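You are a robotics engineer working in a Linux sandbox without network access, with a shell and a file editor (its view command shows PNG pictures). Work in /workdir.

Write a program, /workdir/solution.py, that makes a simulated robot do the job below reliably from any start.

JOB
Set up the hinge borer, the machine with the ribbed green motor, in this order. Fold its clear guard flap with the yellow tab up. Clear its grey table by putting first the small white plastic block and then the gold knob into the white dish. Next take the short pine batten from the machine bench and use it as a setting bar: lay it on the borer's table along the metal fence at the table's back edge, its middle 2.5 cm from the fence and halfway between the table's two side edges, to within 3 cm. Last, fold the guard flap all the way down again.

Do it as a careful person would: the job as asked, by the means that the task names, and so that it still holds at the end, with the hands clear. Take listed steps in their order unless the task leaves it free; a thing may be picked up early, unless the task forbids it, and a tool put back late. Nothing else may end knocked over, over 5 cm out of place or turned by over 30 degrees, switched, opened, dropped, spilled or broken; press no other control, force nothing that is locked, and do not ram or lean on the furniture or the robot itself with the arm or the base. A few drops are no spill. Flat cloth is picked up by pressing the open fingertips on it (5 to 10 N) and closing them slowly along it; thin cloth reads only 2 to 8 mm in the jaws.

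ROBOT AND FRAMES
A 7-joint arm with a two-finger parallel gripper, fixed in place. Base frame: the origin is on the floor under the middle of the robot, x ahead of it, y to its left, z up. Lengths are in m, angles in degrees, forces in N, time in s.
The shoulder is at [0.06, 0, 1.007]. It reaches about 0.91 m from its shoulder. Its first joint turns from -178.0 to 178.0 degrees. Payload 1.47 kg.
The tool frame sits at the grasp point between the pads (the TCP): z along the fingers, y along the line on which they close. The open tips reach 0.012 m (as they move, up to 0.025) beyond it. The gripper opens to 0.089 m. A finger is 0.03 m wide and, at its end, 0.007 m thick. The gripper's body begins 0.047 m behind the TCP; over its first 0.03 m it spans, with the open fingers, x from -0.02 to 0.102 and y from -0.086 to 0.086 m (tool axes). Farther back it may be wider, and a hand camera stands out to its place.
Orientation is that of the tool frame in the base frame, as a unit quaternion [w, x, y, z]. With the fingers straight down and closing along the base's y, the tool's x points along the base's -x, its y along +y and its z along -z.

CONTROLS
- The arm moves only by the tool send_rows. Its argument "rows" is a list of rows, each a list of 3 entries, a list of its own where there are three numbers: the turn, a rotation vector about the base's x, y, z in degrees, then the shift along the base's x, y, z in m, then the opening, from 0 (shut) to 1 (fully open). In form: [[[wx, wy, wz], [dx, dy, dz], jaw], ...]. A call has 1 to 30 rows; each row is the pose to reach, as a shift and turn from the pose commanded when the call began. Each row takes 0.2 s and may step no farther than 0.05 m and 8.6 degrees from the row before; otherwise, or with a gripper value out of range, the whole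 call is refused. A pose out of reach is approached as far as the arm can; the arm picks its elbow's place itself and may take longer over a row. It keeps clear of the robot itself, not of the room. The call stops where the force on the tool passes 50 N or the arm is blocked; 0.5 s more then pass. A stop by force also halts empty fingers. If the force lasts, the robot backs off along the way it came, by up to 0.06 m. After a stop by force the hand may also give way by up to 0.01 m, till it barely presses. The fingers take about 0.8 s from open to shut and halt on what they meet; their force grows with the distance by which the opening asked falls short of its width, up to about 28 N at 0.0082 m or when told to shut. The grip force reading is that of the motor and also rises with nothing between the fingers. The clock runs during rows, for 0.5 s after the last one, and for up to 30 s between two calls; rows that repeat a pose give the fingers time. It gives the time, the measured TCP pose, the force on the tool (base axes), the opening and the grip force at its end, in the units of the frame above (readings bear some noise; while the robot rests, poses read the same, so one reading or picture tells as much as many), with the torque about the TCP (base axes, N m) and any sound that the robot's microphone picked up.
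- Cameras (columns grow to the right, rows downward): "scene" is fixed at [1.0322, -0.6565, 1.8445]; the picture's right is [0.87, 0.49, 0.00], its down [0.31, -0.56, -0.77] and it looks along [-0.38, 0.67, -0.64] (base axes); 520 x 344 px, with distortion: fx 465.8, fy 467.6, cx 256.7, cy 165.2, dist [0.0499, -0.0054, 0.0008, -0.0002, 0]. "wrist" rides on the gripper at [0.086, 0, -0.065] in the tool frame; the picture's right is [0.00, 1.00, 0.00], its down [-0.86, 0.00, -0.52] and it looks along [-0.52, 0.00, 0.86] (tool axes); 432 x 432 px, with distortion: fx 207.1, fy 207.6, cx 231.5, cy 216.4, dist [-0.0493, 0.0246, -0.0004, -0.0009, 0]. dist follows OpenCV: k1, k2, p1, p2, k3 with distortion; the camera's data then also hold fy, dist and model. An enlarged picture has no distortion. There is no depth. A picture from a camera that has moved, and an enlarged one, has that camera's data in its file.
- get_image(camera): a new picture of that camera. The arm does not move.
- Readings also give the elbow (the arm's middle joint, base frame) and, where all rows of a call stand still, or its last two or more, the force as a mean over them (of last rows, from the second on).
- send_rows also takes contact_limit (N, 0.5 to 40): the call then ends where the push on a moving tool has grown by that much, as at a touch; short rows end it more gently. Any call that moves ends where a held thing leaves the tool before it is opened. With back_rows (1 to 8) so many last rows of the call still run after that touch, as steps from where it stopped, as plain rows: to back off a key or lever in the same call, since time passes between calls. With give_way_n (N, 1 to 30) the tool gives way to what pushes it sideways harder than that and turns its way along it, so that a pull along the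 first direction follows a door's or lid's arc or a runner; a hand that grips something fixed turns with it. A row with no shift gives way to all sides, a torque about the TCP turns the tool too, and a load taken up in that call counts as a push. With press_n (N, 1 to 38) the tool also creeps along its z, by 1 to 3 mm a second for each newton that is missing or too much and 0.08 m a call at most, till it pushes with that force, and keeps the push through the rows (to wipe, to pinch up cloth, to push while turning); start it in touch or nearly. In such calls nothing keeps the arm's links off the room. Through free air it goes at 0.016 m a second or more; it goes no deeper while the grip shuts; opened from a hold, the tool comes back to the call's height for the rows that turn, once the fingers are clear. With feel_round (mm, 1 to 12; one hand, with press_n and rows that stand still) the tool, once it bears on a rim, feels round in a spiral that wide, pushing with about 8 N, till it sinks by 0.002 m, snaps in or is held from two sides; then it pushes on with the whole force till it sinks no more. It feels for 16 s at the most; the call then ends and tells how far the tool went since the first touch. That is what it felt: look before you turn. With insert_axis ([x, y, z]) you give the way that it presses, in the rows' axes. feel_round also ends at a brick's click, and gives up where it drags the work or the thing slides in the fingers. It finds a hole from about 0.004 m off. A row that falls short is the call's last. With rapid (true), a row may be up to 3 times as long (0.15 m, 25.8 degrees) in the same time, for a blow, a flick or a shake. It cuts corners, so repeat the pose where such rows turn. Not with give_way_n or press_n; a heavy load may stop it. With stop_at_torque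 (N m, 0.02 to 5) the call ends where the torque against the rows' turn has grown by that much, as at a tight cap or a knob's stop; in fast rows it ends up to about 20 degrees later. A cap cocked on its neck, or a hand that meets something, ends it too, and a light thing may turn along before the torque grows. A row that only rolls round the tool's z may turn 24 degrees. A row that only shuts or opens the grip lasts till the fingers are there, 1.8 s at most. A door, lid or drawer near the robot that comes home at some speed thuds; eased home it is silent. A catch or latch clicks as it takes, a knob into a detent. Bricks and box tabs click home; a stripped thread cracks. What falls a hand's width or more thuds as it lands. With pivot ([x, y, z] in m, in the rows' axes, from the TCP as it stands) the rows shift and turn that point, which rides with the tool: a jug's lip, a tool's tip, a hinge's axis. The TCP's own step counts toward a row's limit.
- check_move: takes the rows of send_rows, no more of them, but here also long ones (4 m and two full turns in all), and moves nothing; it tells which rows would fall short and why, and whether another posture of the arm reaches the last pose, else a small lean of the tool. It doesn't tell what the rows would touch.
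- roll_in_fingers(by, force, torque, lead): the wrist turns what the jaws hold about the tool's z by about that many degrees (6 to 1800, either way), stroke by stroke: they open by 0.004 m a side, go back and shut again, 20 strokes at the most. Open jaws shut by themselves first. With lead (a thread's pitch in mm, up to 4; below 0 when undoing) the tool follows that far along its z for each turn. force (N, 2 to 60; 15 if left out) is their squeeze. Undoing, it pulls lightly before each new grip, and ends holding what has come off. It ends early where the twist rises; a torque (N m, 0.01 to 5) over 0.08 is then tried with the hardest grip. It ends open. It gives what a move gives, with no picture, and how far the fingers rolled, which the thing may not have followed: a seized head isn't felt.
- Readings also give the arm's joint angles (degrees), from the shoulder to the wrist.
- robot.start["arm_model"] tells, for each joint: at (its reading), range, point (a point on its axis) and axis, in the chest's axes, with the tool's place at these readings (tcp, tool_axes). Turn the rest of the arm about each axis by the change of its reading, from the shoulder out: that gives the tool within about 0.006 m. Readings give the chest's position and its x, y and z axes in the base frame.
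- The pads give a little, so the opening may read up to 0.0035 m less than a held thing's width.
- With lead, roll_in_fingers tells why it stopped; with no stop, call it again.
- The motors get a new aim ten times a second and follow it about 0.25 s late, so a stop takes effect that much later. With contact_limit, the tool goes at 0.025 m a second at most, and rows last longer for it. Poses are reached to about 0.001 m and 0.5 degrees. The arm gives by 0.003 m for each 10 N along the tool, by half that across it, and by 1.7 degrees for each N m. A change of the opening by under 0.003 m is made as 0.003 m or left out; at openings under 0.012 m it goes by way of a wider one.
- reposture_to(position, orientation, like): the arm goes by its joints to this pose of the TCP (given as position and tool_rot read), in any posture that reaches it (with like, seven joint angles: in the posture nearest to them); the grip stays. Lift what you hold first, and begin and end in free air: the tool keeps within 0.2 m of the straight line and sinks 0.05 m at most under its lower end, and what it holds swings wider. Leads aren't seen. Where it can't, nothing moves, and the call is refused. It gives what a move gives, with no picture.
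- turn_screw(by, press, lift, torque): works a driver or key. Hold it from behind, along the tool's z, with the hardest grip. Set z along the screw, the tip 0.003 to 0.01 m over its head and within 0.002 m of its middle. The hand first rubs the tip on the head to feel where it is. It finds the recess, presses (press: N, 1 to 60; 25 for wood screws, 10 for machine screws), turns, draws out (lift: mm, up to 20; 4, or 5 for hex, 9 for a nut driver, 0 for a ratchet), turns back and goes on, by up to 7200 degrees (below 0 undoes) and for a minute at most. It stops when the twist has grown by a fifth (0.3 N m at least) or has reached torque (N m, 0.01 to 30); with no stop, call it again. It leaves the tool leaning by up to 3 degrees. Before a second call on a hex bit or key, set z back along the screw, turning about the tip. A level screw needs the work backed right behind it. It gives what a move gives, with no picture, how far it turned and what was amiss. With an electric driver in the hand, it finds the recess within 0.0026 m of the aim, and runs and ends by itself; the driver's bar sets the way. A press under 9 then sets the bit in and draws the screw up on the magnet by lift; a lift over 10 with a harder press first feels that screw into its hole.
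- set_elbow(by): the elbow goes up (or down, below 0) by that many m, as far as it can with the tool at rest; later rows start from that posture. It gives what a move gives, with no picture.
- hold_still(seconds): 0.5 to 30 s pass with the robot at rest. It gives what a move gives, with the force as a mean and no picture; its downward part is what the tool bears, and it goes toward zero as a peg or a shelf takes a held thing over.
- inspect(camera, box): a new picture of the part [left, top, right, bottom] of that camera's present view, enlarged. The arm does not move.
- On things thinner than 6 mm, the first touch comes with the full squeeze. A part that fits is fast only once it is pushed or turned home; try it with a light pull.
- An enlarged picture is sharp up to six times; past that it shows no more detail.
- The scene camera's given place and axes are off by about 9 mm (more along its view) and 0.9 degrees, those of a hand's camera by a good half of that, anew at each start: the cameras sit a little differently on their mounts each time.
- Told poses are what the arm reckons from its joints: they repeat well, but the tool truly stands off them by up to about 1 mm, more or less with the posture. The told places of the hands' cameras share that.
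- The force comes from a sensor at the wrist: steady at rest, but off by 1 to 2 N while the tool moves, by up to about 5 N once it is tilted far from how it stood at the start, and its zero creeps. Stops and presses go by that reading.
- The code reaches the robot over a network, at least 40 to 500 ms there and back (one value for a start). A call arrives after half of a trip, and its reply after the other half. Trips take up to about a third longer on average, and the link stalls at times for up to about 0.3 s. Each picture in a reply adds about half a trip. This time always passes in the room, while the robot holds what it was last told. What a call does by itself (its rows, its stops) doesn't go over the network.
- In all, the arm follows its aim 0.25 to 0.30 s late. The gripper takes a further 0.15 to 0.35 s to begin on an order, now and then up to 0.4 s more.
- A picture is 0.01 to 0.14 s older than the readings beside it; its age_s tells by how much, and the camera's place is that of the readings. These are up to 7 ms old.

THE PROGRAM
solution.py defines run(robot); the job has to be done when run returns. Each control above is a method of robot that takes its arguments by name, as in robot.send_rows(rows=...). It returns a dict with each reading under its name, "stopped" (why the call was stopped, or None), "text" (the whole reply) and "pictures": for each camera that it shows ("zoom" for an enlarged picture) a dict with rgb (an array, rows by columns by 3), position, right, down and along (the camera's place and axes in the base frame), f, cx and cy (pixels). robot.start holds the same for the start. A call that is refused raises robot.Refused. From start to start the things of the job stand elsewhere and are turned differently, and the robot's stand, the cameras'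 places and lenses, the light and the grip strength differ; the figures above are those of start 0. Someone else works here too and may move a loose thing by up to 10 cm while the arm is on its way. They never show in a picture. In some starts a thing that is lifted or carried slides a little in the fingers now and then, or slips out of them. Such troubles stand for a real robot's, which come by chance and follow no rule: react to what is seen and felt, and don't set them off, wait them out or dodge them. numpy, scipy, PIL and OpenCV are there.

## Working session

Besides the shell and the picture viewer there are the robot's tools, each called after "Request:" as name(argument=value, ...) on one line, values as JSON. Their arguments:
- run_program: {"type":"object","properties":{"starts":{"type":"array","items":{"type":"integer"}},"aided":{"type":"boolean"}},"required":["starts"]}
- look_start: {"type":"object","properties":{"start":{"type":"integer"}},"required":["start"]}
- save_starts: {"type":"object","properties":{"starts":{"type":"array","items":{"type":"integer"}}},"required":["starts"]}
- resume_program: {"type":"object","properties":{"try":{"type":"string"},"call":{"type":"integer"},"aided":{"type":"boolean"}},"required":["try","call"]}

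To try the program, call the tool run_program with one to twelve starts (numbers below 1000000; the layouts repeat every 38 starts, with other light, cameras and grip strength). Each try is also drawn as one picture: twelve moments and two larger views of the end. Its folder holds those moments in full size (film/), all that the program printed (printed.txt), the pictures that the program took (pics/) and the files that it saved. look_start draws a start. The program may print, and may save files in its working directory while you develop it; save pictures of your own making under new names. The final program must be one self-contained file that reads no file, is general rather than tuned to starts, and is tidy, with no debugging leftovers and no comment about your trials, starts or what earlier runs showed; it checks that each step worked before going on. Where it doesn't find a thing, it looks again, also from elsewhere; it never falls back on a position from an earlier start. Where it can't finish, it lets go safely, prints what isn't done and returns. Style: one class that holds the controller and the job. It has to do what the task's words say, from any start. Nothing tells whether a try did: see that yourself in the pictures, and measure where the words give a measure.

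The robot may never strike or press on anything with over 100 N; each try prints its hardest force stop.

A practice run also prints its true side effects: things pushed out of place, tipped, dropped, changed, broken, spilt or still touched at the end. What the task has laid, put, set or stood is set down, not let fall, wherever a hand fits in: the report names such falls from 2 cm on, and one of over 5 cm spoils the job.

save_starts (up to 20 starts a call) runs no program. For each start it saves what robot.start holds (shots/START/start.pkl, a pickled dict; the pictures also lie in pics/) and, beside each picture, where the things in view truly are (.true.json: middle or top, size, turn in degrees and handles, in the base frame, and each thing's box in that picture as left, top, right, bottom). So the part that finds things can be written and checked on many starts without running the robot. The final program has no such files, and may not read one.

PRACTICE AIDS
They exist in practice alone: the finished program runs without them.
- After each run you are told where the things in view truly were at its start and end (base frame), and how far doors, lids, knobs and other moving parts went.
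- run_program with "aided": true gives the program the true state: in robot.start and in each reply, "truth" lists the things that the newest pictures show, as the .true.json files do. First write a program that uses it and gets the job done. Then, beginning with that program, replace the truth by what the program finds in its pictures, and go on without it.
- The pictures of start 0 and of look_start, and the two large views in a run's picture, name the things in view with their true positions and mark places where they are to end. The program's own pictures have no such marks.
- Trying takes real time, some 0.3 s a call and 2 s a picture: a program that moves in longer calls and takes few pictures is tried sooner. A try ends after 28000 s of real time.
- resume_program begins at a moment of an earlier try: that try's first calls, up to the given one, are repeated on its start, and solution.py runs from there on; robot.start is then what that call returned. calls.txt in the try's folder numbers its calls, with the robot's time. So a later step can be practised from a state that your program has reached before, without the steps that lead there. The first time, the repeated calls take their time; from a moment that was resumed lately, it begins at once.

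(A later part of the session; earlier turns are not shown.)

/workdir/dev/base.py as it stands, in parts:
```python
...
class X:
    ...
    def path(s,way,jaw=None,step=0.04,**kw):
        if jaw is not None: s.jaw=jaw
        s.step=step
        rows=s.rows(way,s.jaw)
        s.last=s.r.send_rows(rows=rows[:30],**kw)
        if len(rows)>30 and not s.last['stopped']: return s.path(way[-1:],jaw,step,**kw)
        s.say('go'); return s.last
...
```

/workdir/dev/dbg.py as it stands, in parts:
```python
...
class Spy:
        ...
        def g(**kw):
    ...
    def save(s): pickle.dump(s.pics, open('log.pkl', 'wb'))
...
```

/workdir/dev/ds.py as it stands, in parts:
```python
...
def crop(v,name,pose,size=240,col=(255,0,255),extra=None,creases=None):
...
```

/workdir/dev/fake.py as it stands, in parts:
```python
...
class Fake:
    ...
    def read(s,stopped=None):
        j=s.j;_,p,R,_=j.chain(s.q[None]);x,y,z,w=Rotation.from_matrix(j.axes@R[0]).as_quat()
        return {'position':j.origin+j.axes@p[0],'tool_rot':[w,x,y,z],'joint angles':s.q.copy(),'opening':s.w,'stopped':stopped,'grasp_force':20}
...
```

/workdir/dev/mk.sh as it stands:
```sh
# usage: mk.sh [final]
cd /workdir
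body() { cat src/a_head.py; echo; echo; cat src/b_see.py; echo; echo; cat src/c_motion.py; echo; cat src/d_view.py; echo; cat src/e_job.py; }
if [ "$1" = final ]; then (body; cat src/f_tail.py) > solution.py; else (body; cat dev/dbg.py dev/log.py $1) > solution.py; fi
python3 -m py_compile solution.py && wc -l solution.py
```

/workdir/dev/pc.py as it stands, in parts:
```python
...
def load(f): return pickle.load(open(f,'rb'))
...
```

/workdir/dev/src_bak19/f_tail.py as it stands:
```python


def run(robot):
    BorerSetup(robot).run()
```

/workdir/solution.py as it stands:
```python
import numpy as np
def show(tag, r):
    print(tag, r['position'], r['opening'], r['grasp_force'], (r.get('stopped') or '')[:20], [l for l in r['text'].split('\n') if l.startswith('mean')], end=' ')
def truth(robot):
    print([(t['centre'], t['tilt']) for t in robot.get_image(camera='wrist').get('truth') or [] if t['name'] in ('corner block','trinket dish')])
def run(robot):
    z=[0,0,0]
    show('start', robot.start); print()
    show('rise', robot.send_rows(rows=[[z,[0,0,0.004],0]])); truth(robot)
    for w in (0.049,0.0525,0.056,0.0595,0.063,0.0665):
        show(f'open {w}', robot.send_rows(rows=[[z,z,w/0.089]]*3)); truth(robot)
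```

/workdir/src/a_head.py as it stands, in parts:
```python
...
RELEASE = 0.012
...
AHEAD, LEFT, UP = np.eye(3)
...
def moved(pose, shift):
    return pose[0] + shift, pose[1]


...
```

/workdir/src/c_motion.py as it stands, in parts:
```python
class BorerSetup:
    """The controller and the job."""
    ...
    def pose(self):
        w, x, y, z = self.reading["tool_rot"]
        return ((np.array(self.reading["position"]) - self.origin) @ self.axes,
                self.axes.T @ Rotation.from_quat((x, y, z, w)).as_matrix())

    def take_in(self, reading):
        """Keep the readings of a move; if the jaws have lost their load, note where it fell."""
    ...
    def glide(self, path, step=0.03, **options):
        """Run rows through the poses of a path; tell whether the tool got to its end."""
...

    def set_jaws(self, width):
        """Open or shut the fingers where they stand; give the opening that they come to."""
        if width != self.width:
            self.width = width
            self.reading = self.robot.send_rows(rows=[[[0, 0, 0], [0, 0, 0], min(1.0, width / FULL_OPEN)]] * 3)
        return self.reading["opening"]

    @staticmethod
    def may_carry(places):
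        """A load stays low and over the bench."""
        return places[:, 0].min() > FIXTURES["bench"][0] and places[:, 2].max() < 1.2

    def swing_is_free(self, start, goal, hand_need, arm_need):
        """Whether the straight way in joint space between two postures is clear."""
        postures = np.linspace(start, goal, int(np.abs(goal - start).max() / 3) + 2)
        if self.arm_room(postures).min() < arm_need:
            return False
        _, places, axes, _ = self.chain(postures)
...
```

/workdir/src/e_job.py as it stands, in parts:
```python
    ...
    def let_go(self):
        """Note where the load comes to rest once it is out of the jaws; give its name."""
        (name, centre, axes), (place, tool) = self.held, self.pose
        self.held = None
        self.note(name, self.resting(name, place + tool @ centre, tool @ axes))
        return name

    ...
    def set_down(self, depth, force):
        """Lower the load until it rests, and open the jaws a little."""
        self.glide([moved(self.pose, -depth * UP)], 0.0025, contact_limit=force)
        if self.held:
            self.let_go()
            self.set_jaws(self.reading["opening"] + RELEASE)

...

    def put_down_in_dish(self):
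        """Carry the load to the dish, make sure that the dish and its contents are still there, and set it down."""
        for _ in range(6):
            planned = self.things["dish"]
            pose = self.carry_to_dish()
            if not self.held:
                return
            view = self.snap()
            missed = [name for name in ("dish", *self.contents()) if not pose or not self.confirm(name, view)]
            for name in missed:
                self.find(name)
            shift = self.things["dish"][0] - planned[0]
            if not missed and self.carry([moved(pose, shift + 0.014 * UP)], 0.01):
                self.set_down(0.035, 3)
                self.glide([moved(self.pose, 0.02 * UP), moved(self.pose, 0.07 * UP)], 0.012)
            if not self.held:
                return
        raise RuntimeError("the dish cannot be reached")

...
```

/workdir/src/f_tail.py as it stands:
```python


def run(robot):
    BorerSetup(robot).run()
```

```bash
cd /workdir && cp -r src dev/src_bak_v2 && python3 - <<'E'
p='src/e_job.py'; s=open(p).read()
old='''                self.set_down(0.035, 3)
                self.glide([moved(self.pose, 0.02 * UP), moved(self.pose, 0.07 * UP)], 0.012)
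'''
new='''                self.leave_in_dish()
                self.glide([moved(self.pose, 0.056 * UP)], 0.012)
'''
assert s.count(old)==1; s=s.replace(old,new)
old='''    def put_down_in_dish(self):
'''
new='''    def leave_in_dish(self):
        """Set the load down in the dish, which narrows toward its floor: the jaws open by stages as they rise.

        If the hand then bears more than before, the dish hangs on the fingers and is put back.
        """
        def ease_off(rise):
            self.glide([moved(low, rise * UP)], 0.005)
            self.set_jaws(opening + RELEASE / 2)
            self.glide([moved(low, (rise + 0.01) * UP)], 0.005)

        before = self.weigh()
        self.glide([moved(self.pose, -0.035 * UP)], 0.0025, contact_limit=3)
        if not self.held:
            return
        low, opening = self.pose, self.reading["opening"]
        self.let_go()
        ease_off(0.004)
        if self.weigh() > before + 0.5:
            print("The dish caught on the fingers and is put back.")
            self.glide([low], 0.0025, contact_limit=3)
            self.set_jaws(opening)
            ease_off(0.01)
        self.set_jaws(opening + RELEASE)

    def put_down_in_dish(self):
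'''
assert s.count(old)==1; s=s.replace(old,new)
open(p,'w').write(s)
p='src/c_motion.py'; s=open(p).read()
old='''    @staticmethod
    def may_carry(places):
'''
new='''    def weigh(self):
        """The weight that the resting hand bears, but for the sensor's offset."""
        self.take_in(self.robot.hold_still(seconds=0.5))
        return -self.reading["mean force"][2]

    @staticmethod
    def may_carry(places):
'''
assert s.count(old)==1; s=s.replace(old,new)
open(p,'w').write(s)
E
sed -n '/def __init__/,/def read_arm_model/p' src/c_motion.py; sed -n '/def raise_guard/,$p' src/e_job.py
cat > dev/t16.py <<'E'

def run(robot):
    r = robot.hold_still(seconds=0.5); print([k for k in r])
    j = BorerSetup(robot)
    j.reading = r
    j.origin, j.axes, j.width = np.array([0.518, 0.0, 0.0]), np.eye(3), 0.0
    j.things = {'dish': (np.array([0.341-0.518, -0.387, 0.892]), np.eye(3)), 'block': (np.array([0.33-0.518, -0.384, 0.898]), np.eye(3))}
    j.held = ('block', np.array([0, 0, 0.01]), j.pose[1].T)
    w = j.weigh
    def tr(): return [(t['centre'], t['tilt']) for t in robot.get_image(camera='wrist').get('truth') or [] if t['name'] in ('corner block','trinket dish')]
    def weigh():
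        x = w(); print('weigh', x, j.pose[0], j.reading['opening'], tr()); return x
    j.weigh = weigh
    j.leave_in_dish()
    j.glide([moved(j.pose, 0.056 * UP)], 0.012); j.weigh()
E
sh dev/mk.sh dev/t16.py
```

```text
    def __init__(self, robot):
        self.robot = robot
        self.reading = robot.start
        self.random = np.random.default_rng(0)
        self.origin, self.axes = np.zeros(3), np.eye(3)     # the borer's frame in the base frame
        self.width = FULL_OPEN                              # the opening last asked for
        self.guard = 0.0                                    # the guard's angle
        self.things = {}                                    # name: (centre, axes) as last seen
        self.last_seen = {}                                 # name: where to look for it first
        self.misses = dict.fromkeys(SIZES, 0)               # name: looks that failed since it last moved
        self.held = None                                    # (name, centre, axes) in the tool frame
        self.mount = np.zeros(6)                            # the hand camera's mounting error
        self.margin = 0.0                                   # how far the borer's frame may be off
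        self.setbacks = 0                                   # plans that failed since the last grip or push
        self.shunned = []                                   # postures that the arm did not take up
        self.read_arm_model()

    # ---------------------------------------------------------------- the arm's kinematics

    def read_arm_model(self):
    def raise_guard(self):
        """Fold the guard up, and find what it hid."""
        self.survey()
        self.fold_guard(GUARD_UP)
        for name in HAUNTS:
            if name not in self.things:
                self.find(name)

    def check_dish(self):
        """See that both things still lie in the dish, and put back one that does not."""
        self.find("dish")
        for name in SMALL:
            self.find(name)
            self.put_in_dish(name)

    def withdraw(self):
        """Set down what the hand still holds, and take the hand clear of everything."""
        if self.held:
            self.set_down(0.35, 5)
        _, far, near = self.ways_out(self.pose, self.reading["opening"], close=(*TOPS, *SIZES))
        self.glide([near, far] if self.can_glide([near, far]) else [near], 0.012)
        self.go_to_view(np.array([-0.05, 0.0, TABLE_Z]), 0.36, 35, 0)

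    def run(self):
        steps = [("fold the guard up", self.raise_guard),
                 ("put the block into the dish", lambda: self.put_in_dish("block")),
                 ("put the knob into the dish", lambda: self.put_in_dish("knob")),
                 ("lay the batten along the fence", self.lay_batten),
                 ("check the dish", self.check_dish),
                 ("fold the guard down", lambda: self.fold_guard(0.0))]
        try:
            while steps:
                steps[0][1]()
                steps.pop(0)
        except (RuntimeError, self.robot.Refused) as trouble:
            print(f"Stopped, because {trouble}. Not done: {', '.join(task for task, _ in steps)}.")
        if self.things:
            self.withdraw()
1859 solution.py
```

Request:
resume_program(try="runs/029_start176", call=47, aided=true)

```text
start 176: the program ran to its end; ended at 122 s after 13 calls; force stops 0; side effects: none; picture: runs/035_start176/film.png
truly, at the start (base frame, m): hinge borer guard middle [0.527, 0.0, 1.071], turned to -0.0 degrees (shut 0.0, open 100.0); corner block middle [0.515, -0.016, 0.95], turned -83.0 degrees; trinket dish middle [0.341, -0.387, 0.892], turned -178.0 degrees; door knob middle [0.579, 0.101, 0.952], turned 154.0 degrees; pine batten middle [0.638, -0.377, 0.894], turned -180.0 degrees; hinge borer table top [0.518, 0.0, 0.94], turned -90.0 degrees; hinge borer spindle middle [0.595, 0.0, 1.058], turned to 0.0 degrees (shut 0.0, open 360.0); hinge borer head middle [0.676, 0.0, 1.193], slid to -0.0 (shut 0.0, open 0.075); hinge borer switch middle [0.647, -0.205, 1.004], turned to -0.0 degrees (shut 0.0, open 50.0)
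truly, at the end (base frame, m): hinge borer guard middle [0.497, 0.0, 1.113], turned to 99.8 degrees (shut 0.0, open 100.0); corner block middle [0.331, -0.384, 0.898], turned 154.0 degrees; trinket dish middle [0.341, -0.387, 0.892], turned -178.0 degrees; door knob middle [0.579, 0.101, 0.952], turned 154.0 degrees; pine batten middle [0.638, -0.377, 0.894], turned -180.0 degrees; hinge borer table top [0.518, 0.0, 0.94], turned -90.0 degrees; edge tape drawer middle [0.447, -0.492, 0.75], slid to 0.0 (shut 0.0, open 0.338); hinge borer switch middle [0.647, -0.205, 1.004], turned to -0.0 degrees (shut 0.0, open 50.0); pillar drill spindle middle [0.57, -0.63, 1.217], turned to 0.0 degrees (shut 0.0, open 360.0)
truly, parts that move: hinge borer guard turns from 0 (shut) to 100 (open) degrees: -0 at the start, -0 to 99.8 on the way, 99.8 at the end; hinge borer spindle turns from 0 (shut) to 360 (open) degrees: 0 at the start, 0 to 0 on the way, 0 at the end; hinge borer head slides from 0 (shut) to 75 (open) mm: -0 at the start, -0 to -0 on the way, -0 at the end; hinge borer switch turns from 0 (shut) to 50 (open) degrees: -0 at the start, -0 to -0 on the way, -0 at the end; edge tape drawer slides from 0 (shut) to 338 (open) mm: 0 at the start, 0 to 0 on the way, 0 at the end; pillar drill spindle turns from 0 (shut) to 360 (open) degrees: 0 at the start, 0 to 0 on the way, 0 at the end
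['stopped', 'text', 'time', 'position', 'tool_rot', 'contact_force', 'mean force', 'moment', 'opening', 'grasp_force', 'joint angles', 'elbow', 'chest position', 'chest axes', 'truth', 'pictures']
weigh -0.06 [-0.1933 -0.3808  0.9361] 0.0431 [([0.329, -0.384, 0.918], 0), ([0.341, -0.387, 0.892], 0)]
weigh 0.05 [-0.1933 -0.3808  0.9301] 0.0492 [([0.331, -0.384, 0.898], 0), ([0.341, -0.387, 0.892], 0)]
weigh 0.1 [-0.1928 -0.3812  0.986 ] 0.0553 [([0.331, -0.384, 0.898], 0), ([0.341, -0.387, 0.892], 0)]
```

```bash
cd /workdir && python3 - <<'E'
p='src/c_motion.py'; s=open(p).read()
s=s.replace('''return -self.reading["mean force"][2]''','''return -self.reading.get("mean force", self.reading["contact_force"])[2]''')
open(p,'w').write(s)
s=open('dev/t16.py').read()
s=s.replace("    j.leave_in_dish()\n",'''    g, sj, n = j.glide, j.set_jaws, [0, 0]
    def glide(path, *a, **k):
        n[0] += 1
        if n[0] == 2: return True
        if n[0] == 3: a = (0.012,)
        return g(path, *a, **k)
    def set_jaws(w):
        n[1] += 1
        return sj(w + 0.006 * (n[1] == 1))
    j.glide, j.set_jaws = glide, set_jaws
    j.leave_in_dish()
''').replace("r = robot.hold_still(seconds=0.5); print([k for k in r])","r = robot.start")
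open('dev/t17.py','w').write(s)
E
sh dev/mk.sh dev/t17.py
```

```text
1869 solution.py
```

Request:
resume_program(try="runs/029_start176", call=47, aided=true)

```text
start 176: the program ran to its end; ended at 127 s after 16 calls; force stops 0; side effects: none; picture: runs/036_start176/film.png
truly, at the start (base frame, m): hinge borer guard middle [0.527, 0.0, 1.071], turned to -0.0 degrees (shut 0.0, open 100.0); corner block middle [0.515, -0.016, 0.95], turned -83.0 degrees; trinket dish middle [0.341, -0.387, 0.892], turned -178.0 degrees; door knob middle [0.579, 0.101, 0.952], turned 154.0 degrees; pine batten middle [0.638, -0.377, 0.894], turned -180.0 degrees; hinge borer table top [0.518, 0.0, 0.94], turned -90.0 degrees; hinge borer spindle middle [0.595, 0.0, 1.058], turned to 0.0 degrees (shut 0.0, open 360.0); hinge borer head middle [0.676, 0.0, 1.193], slid to -0.0 (shut 0.0, open 0.075); hinge borer switch middle [0.647, -0.205, 1.004], turned to -0.0 degrees (shut 0.0, open 50.0)
truly, at the end (base frame, m): hinge borer guard middle [0.497, 0.0, 1.113], turned to 99.8 degrees (shut 0.0, open 100.0); corner block middle [0.33, -0.384, 0.898], turned 153.0 degrees; trinket dish middle [0.338, -0.386, 0.892], turned -179.0 degrees; door knob middle [0.579, 0.101, 0.952], turned 154.0 degrees; pine batten middle [0.638, -0.377, 0.894], turned -180.0 degrees; hinge borer table top [0.518, 0.0, 0.94], turned -90.0 degrees; edge tape drawer middle [0.447, -0.492, 0.75], slid to 0.0 (shut 0.0, open 0.338); hinge borer switch middle [0.647, -0.205, 1.004], turned to -0.0 degrees (shut 0.0, open 50.0); pillar drill spindle middle [0.57, -0.63, 1.217], turned to 0.0 degrees (shut 0.0, open 360.0)
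truly, parts that move: hinge borer guard turns from 0 (shut) to 100 (open) degrees: -0 at the start, -0 to 99.8 on the way, 99.8 at the end; hinge borer spindle turns from 0 (shut) to 360 (open) degrees: 0 at the start, 0 to 0 on the way, 0 at the end; hinge borer head slides from 0 (shut) to 75 (open) mm: -0 at the start, -0 to -0 on the way, -0 at the end; hinge borer switch turns from 0 (shut) to 50 (open) degrees: -0 at the start, -0 to -0 on the way, -0 at the end; edge tape drawer slides from 0 (shut) to 338 (open) mm: 0 at the start, 0 to 0 on the way, 0 at the end; pillar drill spindle turns from 0 (shut) to 360 (open) degrees: 0 at the start, 0 to 0 on the way, 0 at the end
weigh -0.06 [-0.1933 -0.3808  0.9361] 0.0431 [([0.329, -0.384, 0.918], 0), ([0.341, -0.387, 0.892], 0)]
weigh 1.36 [-0.1926 -0.381   0.9295] 0.0543 [([0.339, -0.388, 0.905], 5)]
The dish caught on the fingers and is put back.
weigh 0.16 [-0.1931 -0.3808  0.9919] 0.0547 [([0.33, -0.384, 0.898], 0), ([0.338, -0.386, 0.892], 0)]
```

```bash
cd /workdir && sh dev/mk.sh final && cp solution.py dev/final_v3.py && diff dev/final_v2.py solution.py; awk 'length>120' solution.py | wc -l
```

```text
1739 solution.py
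691a692,696
>     def weigh(self):
>         """The weight that the resting hand bears, but for the sensor's offset."""
>         self.take_in(self.robot.hold_still(seconds=0.5))
>         return -self.reading.get("mean force", self.reading["contact_force"])[2]
> 
1531a1537,1560
>     def leave_in_dish(self):
>         """Set the load down in the dish, which narrows toward its floor: the jaws open by stages as they rise.
> 
>         If the hand then bears more than before, the dish hangs on the fingers and is put back.
>         """
>         def ease_off(rise):
>             self.glide([moved(low, rise * UP)], 0.005)
>             self.set_jaws(opening + RELEASE / 2)
>             self.glide([moved(low, (rise + 0.01) * UP)], 0.005)
> 
>         before = self.weigh()
>         self.glide([moved(self.pose, -0.035 * UP)], 0.0025, contact_limit=3)
>         if not self.held:
>             return
>         low, opening = self.pose, self.reading["opening"]
>         self.let_go()
>         ease_off(0.004)
>         if self.weigh() > before + 0.5:
>             print("The dish caught on the fingers and is put back.")
>             self.glide([low], 0.0025, contact_limit=3)
>             self.set_jaws(opening)
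>             ease_off(0.01)
>         self.set_jaws(opening + RELEASE)
> 
1545,1546c1574,1575
<                 self.set_down(0.035, 3)
<                 self.glide([moved(self.pose, 0.02 * UP), moved(self.pose, 0.07 * UP)], 0.012)
---
>                 self.leave_in_dish()
>                 self.glide([moved(self.pose, 0.056 * UP)], 0.012)
0
```

Request:
run_program(starts=[161,162,163,164,165,166,167,168,169,170,171,214], aided=false)

```text
start 161: the program ran to its end; ended at 432 s after 209 calls; force stops 0; side effects: none; picture: runs/037_start161/film.png
truly, at the start (base frame, m): hinge borer guard middle [0.302, 0.514, 1.071], turned to -0.0 degrees (shut 0.0, open 100.0); corner block middle [0.439, 0.446, 0.95], turned 54.0 degrees; trinket dish middle [0.566, 0.013, 0.892], turned -49.0 degrees; pine batten middle [0.552, 0.327, 0.894], turned -135.0 degrees; hinge borer table top [0.295, 0.507, 0.94], turned -45.0 degrees; pillar drill guard middle [0.716, 0.037, 1.254], turned to 90.0 degrees (shut 0.0, open 95.0); pillar drill switch middle [0.72, 0.053, 1.374], turned to -0.0 degrees (shut 0.0, open 50.0)
truly, at the end (base frame, m): hinge borer guard middle [0.302, 0.514, 1.071], turned to 0.0 degrees (shut 0.0, open 100.0); corner block middle [0.583, 0.017, 0.898], turned 15.0 degrees; trinket dish middle [0.566, 0.013, 0.892], turned -49.0 degrees; door knob middle [0.55, 0.012, 0.9], turned -180.0 degrees; pine batten middle [0.344, 0.562, 0.954], turned 135.0 degrees; hinge borer table top [0.295, 0.507, 0.94], turned -45.0 degrees; hinge borer spindle middle [0.35, 0.562, 1.058], turned to 0.0 degrees (shut 0.0, open 360.0); hinge borer switch middle [0.531, 0.454, 1.004], turned to -0.0 degrees (shut 0.0, open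 50.0); hinge borer head middle [0.407, 0.619, 1.193], slid to -0.0 (shut 0.0, open 0.075); spare bits drawer middle [0.215, 0.487, 0.75], slid to 0.0 (shut 0.0, open 0.338)
truly, parts that move: hinge borer guard turns from 0 (shut) to 100 (open) degrees: -0 at the start, -0 to 99.7 on the way, 0 at the end; pillar drill guard turns from 0 (shut) to 95 (open) degrees: 90 at the start, 90 to 90 on the way, 90 at the end; pillar drill switch turns from 0 (shut) to 50 (open) degrees: -0 at the start, -0 to -0 on the way, -0 at the end; pillar drill spindle turns from 0 (shut) to 360 (open) degrees: 0 at the start, 0 to 0 on the way, 0 at the end; pillar drill quill slides from 0 (shut) to 70 (open) mm: -0 at the start, -0 to -0 on the way, -0 at the end; hinge borer switch turns from 0 (shut) to 50 (open) degrees: -0 at the start, -0 to -0 on the way, -0 at the end; edge tape drawer slides from 0 (shut) to 338 (open) mm: 0 at the start, 0 to 0 on the way, 0 at the end; hinge borer spindle turns from 0 (shut) to 360 (open) degrees: 0 at the start, 0 to 0 on the way, 0 at the end
The block slipped out of the fingers and is looked for again.
The knob slipped out of the fingers and is looked for again.

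start 162: the program ran to its end; ended at 313 s after 152 calls; force stops 0; side effects: none; picture: runs/037_start162/film.png
truly, at the start (base frame, m): hinge borer guard middle [0.627, 0.0, 1.071], turned to -0.0 degrees (shut 0.0, open 100.0); corner block middle [0.513, -0.082, 0.95], turned -31.0 degrees; trinket dish middle [0.44, -0.521, 0.892], turned 17.0 degrees; door knob middle [0.699, 0.014, 0.952], turned -45.0 degrees; pine batten middle [0.652, -0.324, 0.894], turned -180.0 degrees; hinge borer table top [0.617, 0.0, 0.94], turned -90.0 degrees
truly, at the end (base frame, m): hinge borer guard middle [0.627, 0.0, 1.071], turned to 0.0 degrees (shut 0.0, open 100.0); corner block middle [0.445, -0.531, 0.898], turned -74.0 degrees; trinket dish middle [0.441, -0.518, 0.892], turned 19.0 degrees; door knob middle [0.445, -0.503, 0.9], turned -56.0 degrees; pine batten middle [0.689, 0.0, 0.954], turned 90.0 degrees; hinge borer table top [0.617, 0.0, 0.94], turned -90.0 degrees; hinge borer spindle middle [0.695, 0.0, 1.058], turned to 0.0 degrees (shut 0.0, open 360.0); stay unit middle [0.458, 0.35, 0.927], turned 90.0 degrees; hinge borer head middle [0.776, 0.0, 1.193], slid to -0.0 (shut 0.0, open 0.075); spare bits drawer middle [0.546, 0.043, 0.75], slid to 0.0 (shut 0.0, open 0.338)
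truly, parts that move: hinge borer guard turns from 0 (shut) to 100 (open) degrees: -0 at the start, -0 to 100 on the way, 0 at the end; hinge borer switch turns from 0 (shut) to 50 (open) degrees: -0 at the start, -0 to -0 on the way, -0 at the end; pillar drill guard turns from 0 (shut) to 95 (open) degrees: 90 at the start, 90 to 90 on the way, 90 at the end; pillar drill quill slides from 0 (shut) to 70 (open) mm: -0 at the start, -0 to -0 on the way, -0 at the end; hinge borer spindle turns from 0 (shut) to 360 (open) degrees: 0 at the start, 0 to 0 on the way, 0 at the end; pillar drill switch turns from 0 (shut) to 50 (open) degrees: -0 at the start, -0 to -0 on the way, -0 at the end; hinge borer head slides from 0 (shut) to 75 (open) mm: -0 at the start, -0 to -0 on the way, -0 at the end; edge tape drawer slides from 0 (shut) to 338 (open) mm: 0 at the start, 0 to 0 on the way, 0 at the end

start 163: the program ran to its end; ended at 267 s after 137 calls; force stops 0; side effects: none; picture: runs/037_start163/film.png
truly, at the start (base frame, m): hinge borer guard middle [0.478, -0.478, 1.071], turned to -0.0 degrees (shut 0.0, open 100.0); corner block middle [0.457, -0.417, 0.95], turned -90.0 degrees; trinket dish middle [0.07, -0.694, 0.892], turned -135.0 degrees; door knob middle [0.586, -0.289, 0.952], turned -68.0 degrees; pine batten middle [0.24, -0.702, 0.894], turned 135.0 degrees; hinge borer table top [0.472, -0.472, 0.94], turned -135.0 degrees
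truly, at the end (base frame, m): hinge borer guard middle [0.478, -0.478, 1.071], turned to 0.0 degrees (shut 0.0, open 100.0); corner block middle [0.06, -0.701, 0.898], turned -136.0 degrees; trinket dish middle [0.07, -0.692, 0.892], turned -135.0 degrees; door knob middle [0.08, -0.68, 0.9], turned -127.0 degrees; pine batten middle [0.522, -0.523, 0.954], turned 45.0 degrees; hinge borer table top [0.472, -0.472, 0.94], turned -135.0 degrees; hinge borer spindle middle [0.527, -0.527, 1.058], turned to 0.0 degrees (shut 0.0, open 360.0); hinge borer head middle [0.584, -0.584, 1.193], slid to -0.0 (shut 0.0, open 0.075); spare bits drawer middle [0.452, -0.392, 0.75], slid to 0.0 (shut 0.0, open 0.338); stay unit middle [0.651, -0.127, 0.927], turned 45.0 degrees
truly, parts that move: hinge borer guard turns from 0 (shut) to 100 (open) degrees: -0 at the start, -0 to 100 on the way, 0 at the end; pillar drill guard turns from 0 (shut) to 95 (open) degrees: 90 at the start, 90 to 90 on the way, 90 at the end; hinge borer switch turns from 0 (shut) to 50 (open) degrees: -0 at the start, -0 to -0 on the way, -0 at the end; hinge borer spindle turns from 0 (shut) to 360 (open) degrees: 0 at the start, 0 to 0 on the way, 0 at the end; pillar drill switch turns from 0 (shut) to 50 (open) degrees: -0 at the start, -0 to -0 on the way, -0 at the end; pillar drill spindle turns from 0 (shut) to 360 (open) degrees: 0 at the start, 0 to 0 on the way, 0 at the end; pillar drill quill slides from 0 (shut) to 70 (open) mm: -0 at the start, -0 to -0 on the way, -0 at the end; edge tape drawer slides from 0 (shut) to 338 (open) mm: 0 at the start, 0 to 0 on the way, 0 at the end

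start 164: the program ran to its end; ended at 273 s after 145 calls; force stops 0; side effects: none; picture: runs/037_start164/film.png
truly, at the start (base frame, m): hinge borer guard middle [0.16, 0.655, 1.071], turned to -0.0 degrees (shut 0.0, open 100.0); corner block middle [0.272, 0.518, 0.95], turned -129.0 degrees; trinket dish middle [0.434, 0.11, 0.892], turned -25.0 degrees; door knob middle [0.188, 0.624, 0.952], turned 61.0 degrees; pine batten middle [0.496, 0.431, 0.894], turned -135.0 degrees; hinge borer table top [0.154, 0.649, 0.94], turned -45.0 degrees; pillar drill guard middle [0.575, 0.179, 1.254], turned to 90.0 degrees (shut 0.0, open 95.0); pillar drill quill middle [0.634, 0.238, 1.266], slid to -0.0 (shut 0.0, open 0.07); pillar drill spindle middle [0.636, 0.24, 1.217], turned to 0.0 degrees (shut 0.0, open 360.0)
truly, at the end (base frame, m): hinge borer guard middle [0.16, 0.655, 1.071], turned to 0.0 degrees (shut 0.0, open 100.0); corner block middle [0.421, 0.112, 0.898], turned 166.0 degrees; trinket dish middle [0.434, 0.11, 0.892], turned -25.0 degrees; pine batten middle [0.205, 0.701, 0.954], turned 135.0 degrees; hinge borer table top [0.154, 0.649, 0.94], turned -45.0 degrees; hinge borer switch middle [0.39, 0.595, 1.004], turned to -0.0 degrees (shut 0.0, open 50.0); hinge borer head middle [0.266, 0.761, 1.193], slid to -0.0 (shut 0.0, open 0.075); spare bits drawer middle [0.073, 0.628, 0.75], slid to 0.0 (shut 0.0, open 0.338)
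truly, parts that move: hinge borer guard turns from 0 (shut) to 100 (open) degrees: -0 at the start, -0 to 100 on the way, 0 at the end; pillar drill guard turns from 0 (shut) to 95 (open) degrees: 90 at the start, 90 to 90 on the way, 90 at the end; pillar drill quill slides from 0 (shut) to 70 (open) mm: -0 at the start, -0 to -0 on the way, -0 at the end; pillar drill spindle turns from 0 (shut) to 360 (open) degrees: 0 at the start, 0 to 0 on the way, 0 at the end; hinge borer switch turns from 0 (shut) to 50 (open) degrees: -0 at the start, -0 to -0 on the way, -0 at the end; edge tape drawer slides from 0 (shut) to 338 (open) mm: 0 at the start, 0 to 0 on the way, 0 at the end; hinge borer head slides from 0 (shut) to 75 (open) mm: -0 at the start, -0 to -0 on the way, -0 at the end; spare bits drawer slides from 0 (shut) to 338 (open) mm: 0 at the start, 0 to 0 on the way, 0 at the end

start 165: the program ran to its end; ended at 332 s after 161 calls; force stops 0; side effects: none; picture: runs/037_start165/film.png
truly, at the start (base frame, m): hinge borer guard middle [0.655, -0.302, 1.071], turned to -0.0 degrees (shut 0.0, open 100.0); corner block middle [0.537, -0.383, 0.95], turned -57.0 degrees; trinket dish middle [0.245, -0.48, 0.892], turned -20.0 degrees; door knob middle [0.768, -0.115, 0.952], turned -152.0 degrees; pine batten middle [0.373, -0.446, 0.894], turned 135.0 degrees; hinge borer table top [0.649, -0.295, 0.94], turned -135.0 degrees; pillar drill spindle middle [0.24, -0.778, 1.217], turned to 0.0 degrees (shut 0.0, open 360.0)
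truly, at the end (base frame, m): hinge borer guard middle [0.655, -0.302, 1.071], turned to 0.0 degrees (shut 0.0, open 100.0); corner block middle [0.24, -0.492, 0.898], turned -105.0 degrees; trinket dish middle [0.245, -0.478, 0.892], turned -21.0 degrees; door knob middle [0.249, -0.465, 0.9], turned -67.0 degrees; pine batten middle [0.7, -0.347, 0.954], turned 45.0 degrees; hinge borer table top [0.649, -0.295, 0.94], turned -135.0 degrees; hinge borer spindle middle [0.703, -0.35, 1.058], turned to 0.0 degrees (shut 0.0, open 360.0); hinge borer head middle [0.761, -0.407, 1.193], slid to -0.0 (shut 0.0, open 0.075); hinge borer switch middle [0.595, -0.531, 1.004], turned to -0.0 degrees (shut 0.0, open 50.0); spare bits drawer middle [0.628, -0.215, 0.75], slid to 0.0 (shut 0.0, open 0.338); stay unit middle [0.782, 0.066, 0.927], turned 45.0 degrees
truly, parts that move: hinge borer guard turns from 0 (shut) to 100 (open) degrees: -0 at the start, -0 to 100 on the way, 0 at the end; pillar drill spindle turns from 0 (shut) to 360 (open) degrees: 0 at the start, 0 to 0 on the way, 0 at the end; edge tape drawer slides from 0 (shut) to 338 (open) mm: 0 at the start, 0 to 0 on the way, 0 at the end; hinge borer switch turns from 0 (shut) to 50 (open) degrees: -0 at the start, -0 to -0 on the way, -0 at the end; hinge borer spindle turns from 0 (shut) to 360 (open) degrees: 0 at the start, 0 to 0 on the way, 0 at the end; hinge borer head slides from 0 (shut) to 75 (open) mm: -0 at the start, -0 to -0 on the way, -0 at the end; spare bits drawer slides from 0 (shut) to 338 (open) mm: 0 at the start, 0 to 0 on the way, 0 at the end

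start 166: the program ran to its end; ended at 278 s after 134 calls; force stops 0; side effects: none; picture: runs/037_start166/film.png
truly, at the start (base frame, m): hinge borer guard middle [0.626, 0.3, 1.071], turned to -0.0 degrees (shut 0.0, open 100.0); corner block middle [0.663, 0.195, 0.95], turned -31.0 degrees; trinket dish middle [0.51, -0.147, 0.892], turned -10.0 degrees; door knob middle [0.701, 0.312, 0.952], turned 173.0 degrees; pine batten middle [0.682, -0.046, 0.894], turned -180.0 degrees; hinge borer table top [0.617, 0.3, 0.94], turned -90.0 degrees
truly, at the end (base frame, m): hinge borer guard middle [0.626, 0.3, 1.071], turned to 0.0 degrees (shut 0.0, open 100.0); corner block middle [0.513, -0.156, 0.898], turned -64.0 degrees; trinket dish middle [0.508, -0.146, 0.892], turned -10.0 degrees; door knob middle [0.497, -0.136, 0.9], turned 126.0 degrees; pine batten middle [0.69, 0.301, 0.954], turned -90.0 degrees; hinge borer table top [0.617, 0.3, 0.94], turned -90.0 degrees; hinge borer spindle middle [0.695, 0.3, 1.058], turned to 0.0 degrees (shut 0.0, open 360.0); hinge borer head middle [0.776, 0.3, 1.193], slid to -0.0 (shut 0.0, open 0.075); hinge borer switch middle [0.746, 0.095, 1.004], turned to -0.0 degrees (shut 0.0, open 50.0); spare bits drawer middle [0.546, 0.343, 0.75], slid to 0.0 (shut 0.0, open 0.338)
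truly, parts that move: hinge borer guard turns from 0 (shut) to 100 (open) degrees: -0 at the start, -0 to 100 on the way, 0 at the end; pillar drill guard turns from 0 (shut) to 95 (open) degrees: 90 at the start, 90 to 90 on the way, 90 at the end; pillar drill spindle turns from 0 (shut) to 360 (open) degrees: 0 at the start, 0 to 0 on the way, 0 at the end; pillar drill quill slides from 0 (shut) to 70 (open) mm: -0 at the start, -0 to -0 on the way, -0 at the end; pillar drill switch turns from 0 (shut) to 50 (open) degrees: -0 at the start, -0 to -0 on the way, -0 at the end; hinge borer switch turns from 0 (shut) to 50 (open) degrees: -0 at the start, -0 to -0 on the way, -0 at the end; edge tape drawer slides from 0 (shut) to 338 (open) mm: 0 at the start, 0 to 0 on the way, 0 at the end; hinge borer spindle turns from 0 (shut) to 360 (open) degrees: 0 at the start, 0 to 0 on the way, 0 at the end

start 167: the program ran to its end; ended at 283 s after 140 calls; force stops 0; side effects: none; picture: runs/037_start167/film.png
truly, at the start (base frame, m): hinge borer guard middle [0.577, 0.0, 1.071], turned to -0.0 degrees (shut 0.0, open 100.0); corner block middle [0.607, -0.169, 0.95], turned 154.0 degrees; trinket dish middle [0.383, -0.551, 0.892], turned -76.0 degrees; door knob middle [0.554, 0.158, 0.952], turned 134.0 degrees; pine batten middle [0.646, -0.409, 0.894], turned -180.0 degrees; hinge borer table top [0.567, 0.0, 0.94], turned -90.0 degrees; hinge borer spindle middle [0.645, 0.0, 1.058], turned to 0.0 degrees (shut 0.0, open 360.0); hinge borer head middle [0.726, 0.0, 1.193], slid to -0.0 (shut 0.0, open 0.075); hinge borer switch middle [0.697, -0.205, 1.004], turned to -0.0 degrees (shut 0.0, open 50.0); hinge borer feed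 lever middle [0.689, -0.163, 1.509], turned to -0.0 degrees (shut 0.0, open 50.0)
truly, at the end (base frame, m): hinge borer guard middle [0.576, 0.0, 1.071], turned to 0.1 degrees (shut 0.0, open 100.0); corner block middle [0.377, -0.54, 0.898], turned 111.0 degrees; trinket dish middle [0.383, -0.551, 0.892], turned -76.0 degrees; door knob middle [0.392, -0.565, 0.9], turned 30.0 degrees; pine batten middle [0.64, 0.001, 0.954], turned -90.0 degrees; hinge borer table top [0.567, 0.0, 0.94], turned -90.0 degrees; hinge borer spindle middle [0.645, 0.0, 1.058], turned to 0.0 degrees (shut 0.0, open 360.0); stay unit middle [0.404, 0.35, 0.927], turned 90.0 degrees; hinge borer head middle [0.726, 0.0, 1.193], slid to -0.0 (shut 0.0, open 0.075); spare bits drawer middle [0.496, 0.043, 0.75], slid to 0.0 (shut 0.0, open 0.338)
truly, parts that move: hinge borer guard turns from 0 (shut) to 100 (open) degrees: -0 at the start, -0 to 99.9 on the way, 0.1 at the end; hinge borer spindle turns from 0 (shut) to 360 (open) degrees: 0 at the start, 0 to 0 on the way, 0 at the end; hinge borer head slides from 0 (shut) to 75 (open) mm: -0 at the start, -0 to -0 on the way, -0 at the end; hinge borer switch turns from 0 (shut) to 50 (open) degrees: -0 at the start, -0 to -0 on the way, -0 at the end; hinge borer feed lever turns from 0 (shut) to 50 (open) degrees: -0 at the start, -0 to -0 on the way, -0 at the end; pillar drill guard turns from 0 (shut) to 95 (open) degrees: 90 at the start, 90 to 90 on the way, 90 at the end; pillar drill switch turns from 0 (shut) to 50 (open) degrees: -0 at the start, -0 to -0 on the way, -0 at the end; pillar drill quill slides from 0 (shut) to 70 (open) mm: -0 at the start, -0 to -0 on the way, -0 at the end

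start 168: the program ran to its end; ended at 289 s after 124 calls; force stops 0; side effects: none; picture: runs/037_start168/film.png
truly, at the start (base frame, m): hinge borer guard middle [0.627, -0.05, 1.071], turned to -0.0 degrees (shut 0.0, open 100.0); corner block middle [0.582, -0.185, 0.95], turned 63.0 degrees; trinket dish middle [0.435, -0.6, 0.892], turned -146.0 degrees; door knob middle [0.579, 0.155, 0.952], turned -142.0 degrees; pine batten middle [0.487, -0.396, 0.894], turned 180.0 degrees; hinge borer table top [0.618, -0.05, 0.94], turned -90.0 degrees; hinge borer head middle [0.776, -0.05, 1.193], slid to -0.0 (shut 0.0, open 0.075); stay unit middle [0.5, 0.28, 0.927], turned 90.0 degrees
truly, at the end (base frame, m): hinge borer guard middle [0.626, -0.05, 1.071], turned to 0.1 degrees (shut 0.0, open 100.0); corner block middle [0.45, -0.594, 0.898], turned 28.0 degrees; trinket dish middle [0.434, -0.599, 0.892], turned -145.0 degrees; door knob middle [0.428, -0.615, 0.9], turned 138.0 degrees; pine batten middle [0.689, -0.045, 0.954], turned -90.0 degrees; hinge borer table top [0.618, -0.05, 0.94], turned -90.0 degrees; stay unit middle [0.5, 0.28, 0.927], turned 90.0 degrees; hinge borer head middle [0.776, -0.05, 1.193], slid to -0.0 (shut 0.0, open 0.075); spare bits drawer middle [0.546, -0.008, 0.75], slid to 0.0 (shut 0.0, open 0.338)
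truly, parts that move: hinge borer guard turns from 0 (shut) to 100 (open) degrees: -0 at the start, -0 to 100 on the way, 0.1 at the end; hinge borer head slides from 0 (shut) to 75 (open) mm: -0 at the start, -0 to -0 on the way, -0 at the end; hinge borer switch turns from 0 (shut) to 50 (open) degrees: -0 at the start, -0 to -0 on the way, -0 at the end; hinge borer feed lever turns from 0 (shut) to 50 (open) degrees: -0 at the start, -0 to -0 on the way, -0 at the end; pillar drill guard turns from 0 (shut) to 95 (open) degrees: 90 at the start, 90 to 90 on the way, 90 at the end; pillar drill quill slides from 0 (shut) to 70 (open) mm: -0 at the start, -0 to -0 on the way, -0 at the end; pillar drill switch turns from 0 (shut) to 50 (open) degrees: -0 at the start, -0 to -0 on the way, -0 at the end; edge tape drawer slides from 0 (shut) to 338 (open) mm: 0 at the start, 0 to 0 on the way, 0 at the end

start 169: the program ran to its end; ended at 265 s after 133 calls; force stops 0; side effects: none; picture: runs/037_start169/film.png
truly, at the start (base frame, m): hinge borer guard middle [0.408, -0.478, 1.071], turned to -0.0 degrees (shut 0.0, open 100.0); corner block middle [0.251, -0.51, 0.95], turned 170.0 degrees; trinket dish middle [0.0, -0.618, 0.892], turned 141.0 degrees; door knob middle [0.483, -0.267, 0.952], turned 49.0 degrees; pine batten middle [0.123, -0.827, 0.894], turned 135.0 degrees; hinge borer table top [0.401, -0.472, 0.94], turned -135.0 degrees
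truly, at the end (base frame, m): hinge borer guard middle [0.408, -0.478, 1.071], turned to 0.0 degrees (shut 0.0, open 100.0); corner block middle [-0.011, -0.611, 0.898], turned 142.0 degrees; trinket dish middle [0.0, -0.617, 0.892], turned 141.0 degrees; door knob middle [0.016, -0.624, 0.9], turned -116.0 degrees; pine batten middle [0.452, -0.523, 0.954], turned -135.0 degrees; hinge borer table top [0.401, -0.472, 0.94], turned -135.0 degrees; stay unit middle [0.541, -0.117, 0.927], turned 45.0 degrees; spare bits drawer middle [0.381, -0.392, 0.75], slid to 0.0 (shut 0.0, open 0.338); hinge borer head middle [0.513, -0.584, 1.193], slid to -0.0 (shut 0.0, open 0.075)
truly, parts that move: hinge borer guard turns from 0 (shut) to 100 (open) degrees: -0 at the start, -0 to 99.9 on the way, 0 at the end; hinge borer switch turns from 0 (shut) to 50 (open) degrees: -0 at the start, -0 to -0 on the way, -0 at the end; pillar drill spindle turns from 0 (shut) to 360 (open) degrees: 0 at the start, 0 to 0 on the way, 0 at the end; edge tape drawer slides from 0 (shut) to 338 (open) mm: 0 at the start, 0 to 0 on the way, 0 at the end; hinge borer head slides from 0 (shut) to 75 (open) mm: -0 at the start, -0 to -0 on the way, -0 at the end; hinge borer feed lever turns from 0 (shut) to 50 (open) degrees: -0 at the start, -0 to -0 on the way, -0 at the end; hinge borer spindle turns from 0 (shut) to 360 (open) degrees: 0 at the start, 0 to 0 on the way, 0 at the end; spare bits drawer slides from 0 (shut) to 338 (open) mm: 0 at the start, 0 to 0 on the way, 0 at the end

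start 170: the program ran to its end; ended at 309 s after 160 calls; force stops 0; side effects: none; picture: runs/037_start170/film.png
truly, at the start (base frame, m): hinge borer guard middle [0.443, -0.443, 1.071], turned to -0.0 degrees (shut 0.0, open 100.0); corner block middle [0.378, -0.419, 0.95], turned -102.0 degrees; trinket dish middle [0.042, -0.687, 0.892], turned 39.0 degrees; door knob middle [0.446, -0.275, 0.952], turned 31.0 degrees; pine batten middle [0.179, -0.628, 0.894], turned 135.0 degrees; hinge borer table top [0.437, -0.437, 0.94], turned -135.0 degrees; hinge borer spindle middle [0.491, -0.492, 1.058], turned to 0.0 degrees (shut 0.0, open 360.0); hinge borer head middle [0.548, -0.549, 1.193], slid to -0.0 (shut 0.0, open 0.075); hinge borer feed lever middle [0.407, -0.638, 1.509], turned to -0.0 degrees (shut 0.0, open 50.0)
truly, at the end (base frame, m): hinge borer guard middle [0.443, -0.443, 1.071], turned to 0.0 degrees (shut 0.0, open 100.0); corner block middle [0.047, -0.676, 0.898], turned -117.0 degrees; trinket dish middle [0.042, -0.687, 0.892], turned 39.0 degrees; door knob middle [0.037, -0.698, 0.9], turned -116.0 degrees; pine batten middle [0.488, -0.488, 0.954], turned 45.0 degrees; hinge borer table top [0.437, -0.437, 0.94], turned -135.0 degrees; hinge borer spindle middle [0.491, -0.492, 1.058], turned to 0.0 degrees (shut 0.0, open 360.0); stay unit middle [0.587, -0.092, 0.927], turned 45.0 degrees; hinge borer head middle [0.548, -0.549, 1.193], slid to -0.0 (shut 0.0, open 0.075); spare bits drawer middle [0.416, -0.356, 0.75], slid to 0.0 (shut 0.0, open 0.338)
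truly, parts that move: hinge borer guard turns from 0 (shut) to 100 (open) degrees: -0 at the start, -0 to 99.9 on the way, 0 at the end; hinge borer spindle turns from 0 (shut) to 360 (open) degrees: 0 at the start, 0 to 0 on the way, 0 at the end; hinge borer head slides from 0 (shut) to 75 (open) mm: -0 at the start, -0 to -0 on the way, -0 at the end; hinge borer feed lever turns from 0 (shut) to 50 (open) degrees: -0 at the start, -0 to -0 on the way, -0 at the end; pillar drill guard turns from 0 (shut) to 95 (open) degrees: 90 at the start, 90 to 90 on the way, 90 at the end; pillar drill spindle turns from 0 (shut) to 360 (open) degrees: 0 at the start, 0 to 0 on the way, 0 at the end; hinge borer switch turns from 0 (shut) to 50 (open) degrees: -0 at the start, -0 to -0 on the way, -0 at the end; pillar drill quill slides from 0 (shut) to 70 (open) mm: -0 at the start, -0 to -0 on the way, -0 at the end
The knob slipped out of the fingers and is looked for again.

start 171: the program ran to its end; ended at 329 s after 162 calls; force stops 0; side effects: none; picture: runs/037_start171/film.png
truly, at the start (base frame, m): hinge borer guard middle [0.408, -0.478, 1.071], turned to -0.0 degrees (shut 0.0, open 100.0); corner block middle [0.351, -0.451, 0.95], turned -1.0 degrees; trinket dish middle [0.058, -0.608, 0.892], turned -176.0 degrees; door knob middle [0.464, -0.519, 0.952], turned 88.0 degrees; pine batten middle [0.242, -0.798, 0.894], turned 135.0 degrees; hinge borer table top [0.401, -0.472, 0.94], turned -135.0 degrees
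truly, at the end (base frame, m): hinge borer guard middle [0.408, -0.478, 1.071], turned to 0.1 degrees (shut 0.0, open 100.0); corner block middle [0.048, -0.603, 0.898], turned -32.0 degrees; trinket dish middle [0.058, -0.609, 0.892], turned -175.0 degrees; door knob middle [0.064, -0.622, 0.899], turned 168.0 degrees; pine batten middle [0.453, -0.522, 0.954], turned 45.0 degrees; hinge borer table top [0.401, -0.472, 0.94], turned -135.0 degrees; hinge borer spindle middle [0.456, -0.527, 1.058], turned to 0.0 degrees (shut 0.0, open 360.0); stay unit middle [0.543, -0.119, 0.927], turned 45.0 degrees; hinge borer head middle [0.513, -0.584, 1.193], slid to -0.0 (shut 0.0, open 0.075); spare bits drawer middle [0.381, -0.392, 0.75], slid to 0.0 (shut 0.0, open 0.338)
truly, parts that move: hinge borer guard turns from 0 (shut) to 100 (open) degrees: -0 at the start, -0 to 99.9 on the way, 0.1 at the end; pillar drill guard turns from 0 (shut) to 95 (open) degrees: 90 at the start, 90 to 90 on the way, 90 at the end; hinge borer switch turns from 0 (shut) to 50 (open) degrees: -0 at the start, -0 to -0 on the way, -0 at the end; pillar drill quill slides from 0 (shut) to 70 (open) mm: -0 at the start, -0 to -0 on the way, -0 at the end; pillar drill switch turns from 0 (shut) to 50 (open) degrees: -0 at the start, -0 to -0 on the way, -0 at the end; hinge borer spindle turns from 0 (shut) to 360 (open) degrees: 0 at the start, 0 to 0 on the way, 0 at the end; edge tape drawer slides from 0 (shut) to 338 (open) mm: 0 at the start, 0 to 0 on the way, 0 at the end; hinge borer head slides from 0 (shut) to 75 (open) mm: -0 at the start, -0 to -0 on the way, -0 at the end
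The knob slipped out of the fingers and is looked for again.

start 214: the program ran to its end; ended at 381 s after 166 calls; force stops 0; side effects: none; picture: runs/037_start214/film.png
truly, at the start (base frame, m): hinge borer guard middle [0.527, 0.0, 1.071], turned to -0.0 degrees (shut 0.0, open 100.0); corner block middle [0.515, -0.016, 0.95], turned -83.0 degrees; trinket dish middle [0.341, -0.387, 0.892], turned -178.0 degrees; door knob middle [0.579, 0.101, 0.952], turned 154.0 degrees; pine batten middle [0.638, -0.377, 0.894], turned -180.0 degrees; hinge borer table top [0.518, 0.0, 0.94], turned -90.0 degrees; hinge borer spindle middle [0.595, 0.0, 1.058], turned to 0.0 degrees (shut 0.0, open 360.0); hinge borer head middle [0.676, 0.0, 1.193], slid to -0.0 (shut 0.0, open 0.075)
truly, at the end (base frame, m): hinge borer guard middle [0.527, 0.0, 1.071], turned to 0.1 degrees (shut 0.0, open 100.0); corner block middle [0.334, -0.39, 0.898], turned -144.0 degrees; trinket dish middle [0.342, -0.386, 0.892], turned -177.0 degrees; door knob middle [0.36, -0.38, 0.9], turned 18.0 degrees; pine batten middle [0.591, 0.001, 0.954], turned -91.0 degrees; hinge borer table top [0.518, 0.0, 0.94], turned -90.0 degrees; hinge borer spindle middle [0.595, 0.0, 1.058], turned to 0.0 degrees (shut 0.0, open 360.0); stay unit middle [0.374, 0.35, 0.927], turned 90.0 degrees; hinge borer head middle [0.676, 0.0, 1.193], slid to -0.0 (shut 0.0, open 0.075); spare bits drawer middle [0.446, 0.043, 0.75], slid to 0.0 (shut 0.0, open 0.338)
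truly, parts that move: hinge borer guard turns from 0 (shut) to 100 (open) degrees: -0 at the start, -0 to 100 on the way, 0.1 at the end; hinge borer spindle turns from 0 (shut) to 360 (open) degrees: 0 at the start, 0 to 0 on the way, 0 at the end; hinge borer head slides from 0 (shut) to 75 (open) mm: -0 at the start, -0 to -0 on the way, -0 at the end; pillar drill spindle turns from 0 (shut) to 360 (open) degrees: 0 at the start, 0 to 0 on the way, 0 at the end; edge tape drawer slides from 0 (shut) to 338 (open) mm: 0 at the start, 0 to 0 on the way, 0 at the end; hinge borer switch turns from 0 (shut) to 50 (open) degrees: -0 at the start, -0 to -0 on the way, -0 at the end; spare bits drawer slides from 0 (shut) to 338 (open) mm: 0 at the start, 0 to 0 on the way, 0 at the end
```

```bash
cd /workdir && cat > /tmp/chk.py <<'E'
import json, numpy as np, glob, os
from PIL import Image, ImageDraw
dish={161:(0.566,0.013),162:(0.441,-0.518),163:(0.07,-0.692),164:(0.434,0.11),165:(0.245,-0.478),166:(0.508,-0.146),167:(0.383,-0.551),168:(0.434,-0.599),169:(0,-0.617),170:(0.042,-0.687),171:(0.058,-0.609),214:(0.342,-0.386)}
M=Image.new('RGB',(1200,400))
for i,(s,xy) in enumerate(dish.items()):
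    P=np.array([*xy,0.895]); best=None
    for f in sorted(glob.glob(f'runs/037_start{s}/pics/*_wrist.json')):
        j=json.load(open(f)); v=P-np.array(j['position']); z=v@np.array(j['along'])
        if z<0.1: continue
        u=j['cx']+j['f']*(v@np.array(j['right']))/z; w=j['cy']+j['f']*(v@np.array(j['down']))/z
        if 50<u<380 and 50<w<270 and np.linalg.norm(v)<0.42 and -v[2]/np.linalg.norm(v)>0.6: best=(f,u,w,j['f']*0.075/z)
    f,u,w,r=best
    t=Image.open(f[:-4]+'png').convert('RGB').crop((int(u-r),int(w-r),int(u+r),int(w+r))).resize((200,200),Image.LANCZOS)
    ImageDraw.Draw(t).text((3,3),f'{s} {os.path.basename(f)[:3]}',fill=(255,0,0)); M.paste(t,((i%6)*200,(i//6)*200))
M.save('/tmp/dishes.png')
for s in (161,170,171):
    fs=sorted(glob.glob(f'runs/037_start{s}/pics/*_wrist.png'))
    n={161:32,170:24,171:24}[s]; fs=fs[5:5+n]
    M=Image.new('RGB',(8*180,180*((len(fs)+7)//8)))
    for i,f in enumerate(fs):
        t=Image.open(f).convert('RGB').resize((180,180),Image.LANCZOS); ImageDraw.Draw(t).text((3,3),os.path.basename(f)[:3],fill=(255,0,0)); M.paste(t,((i%8)*180,(i//8)*180))
    M.save(f'/tmp/w{s}.png')
E
python3 /tmp/chk.py; for s in 161 170 171; do echo $s $(grep hold_still runs/037_start$s/calls.txt | tr '\n' ';'); done
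```

```text
161 59 146.1 s hold_still;64 154.2 s hold_still;130 283.7 s hold_still;135 291.8 s hold_still;
170 53 120.2 s hold_still;58 127.2 s hold_still;85 170.2 s hold_still;90 177.4 s hold_still;
171 41 98.5 s hold_still;46 106.0 s hold_still;90 192.2 s hold_still;95 200.0 s hold_still;
```

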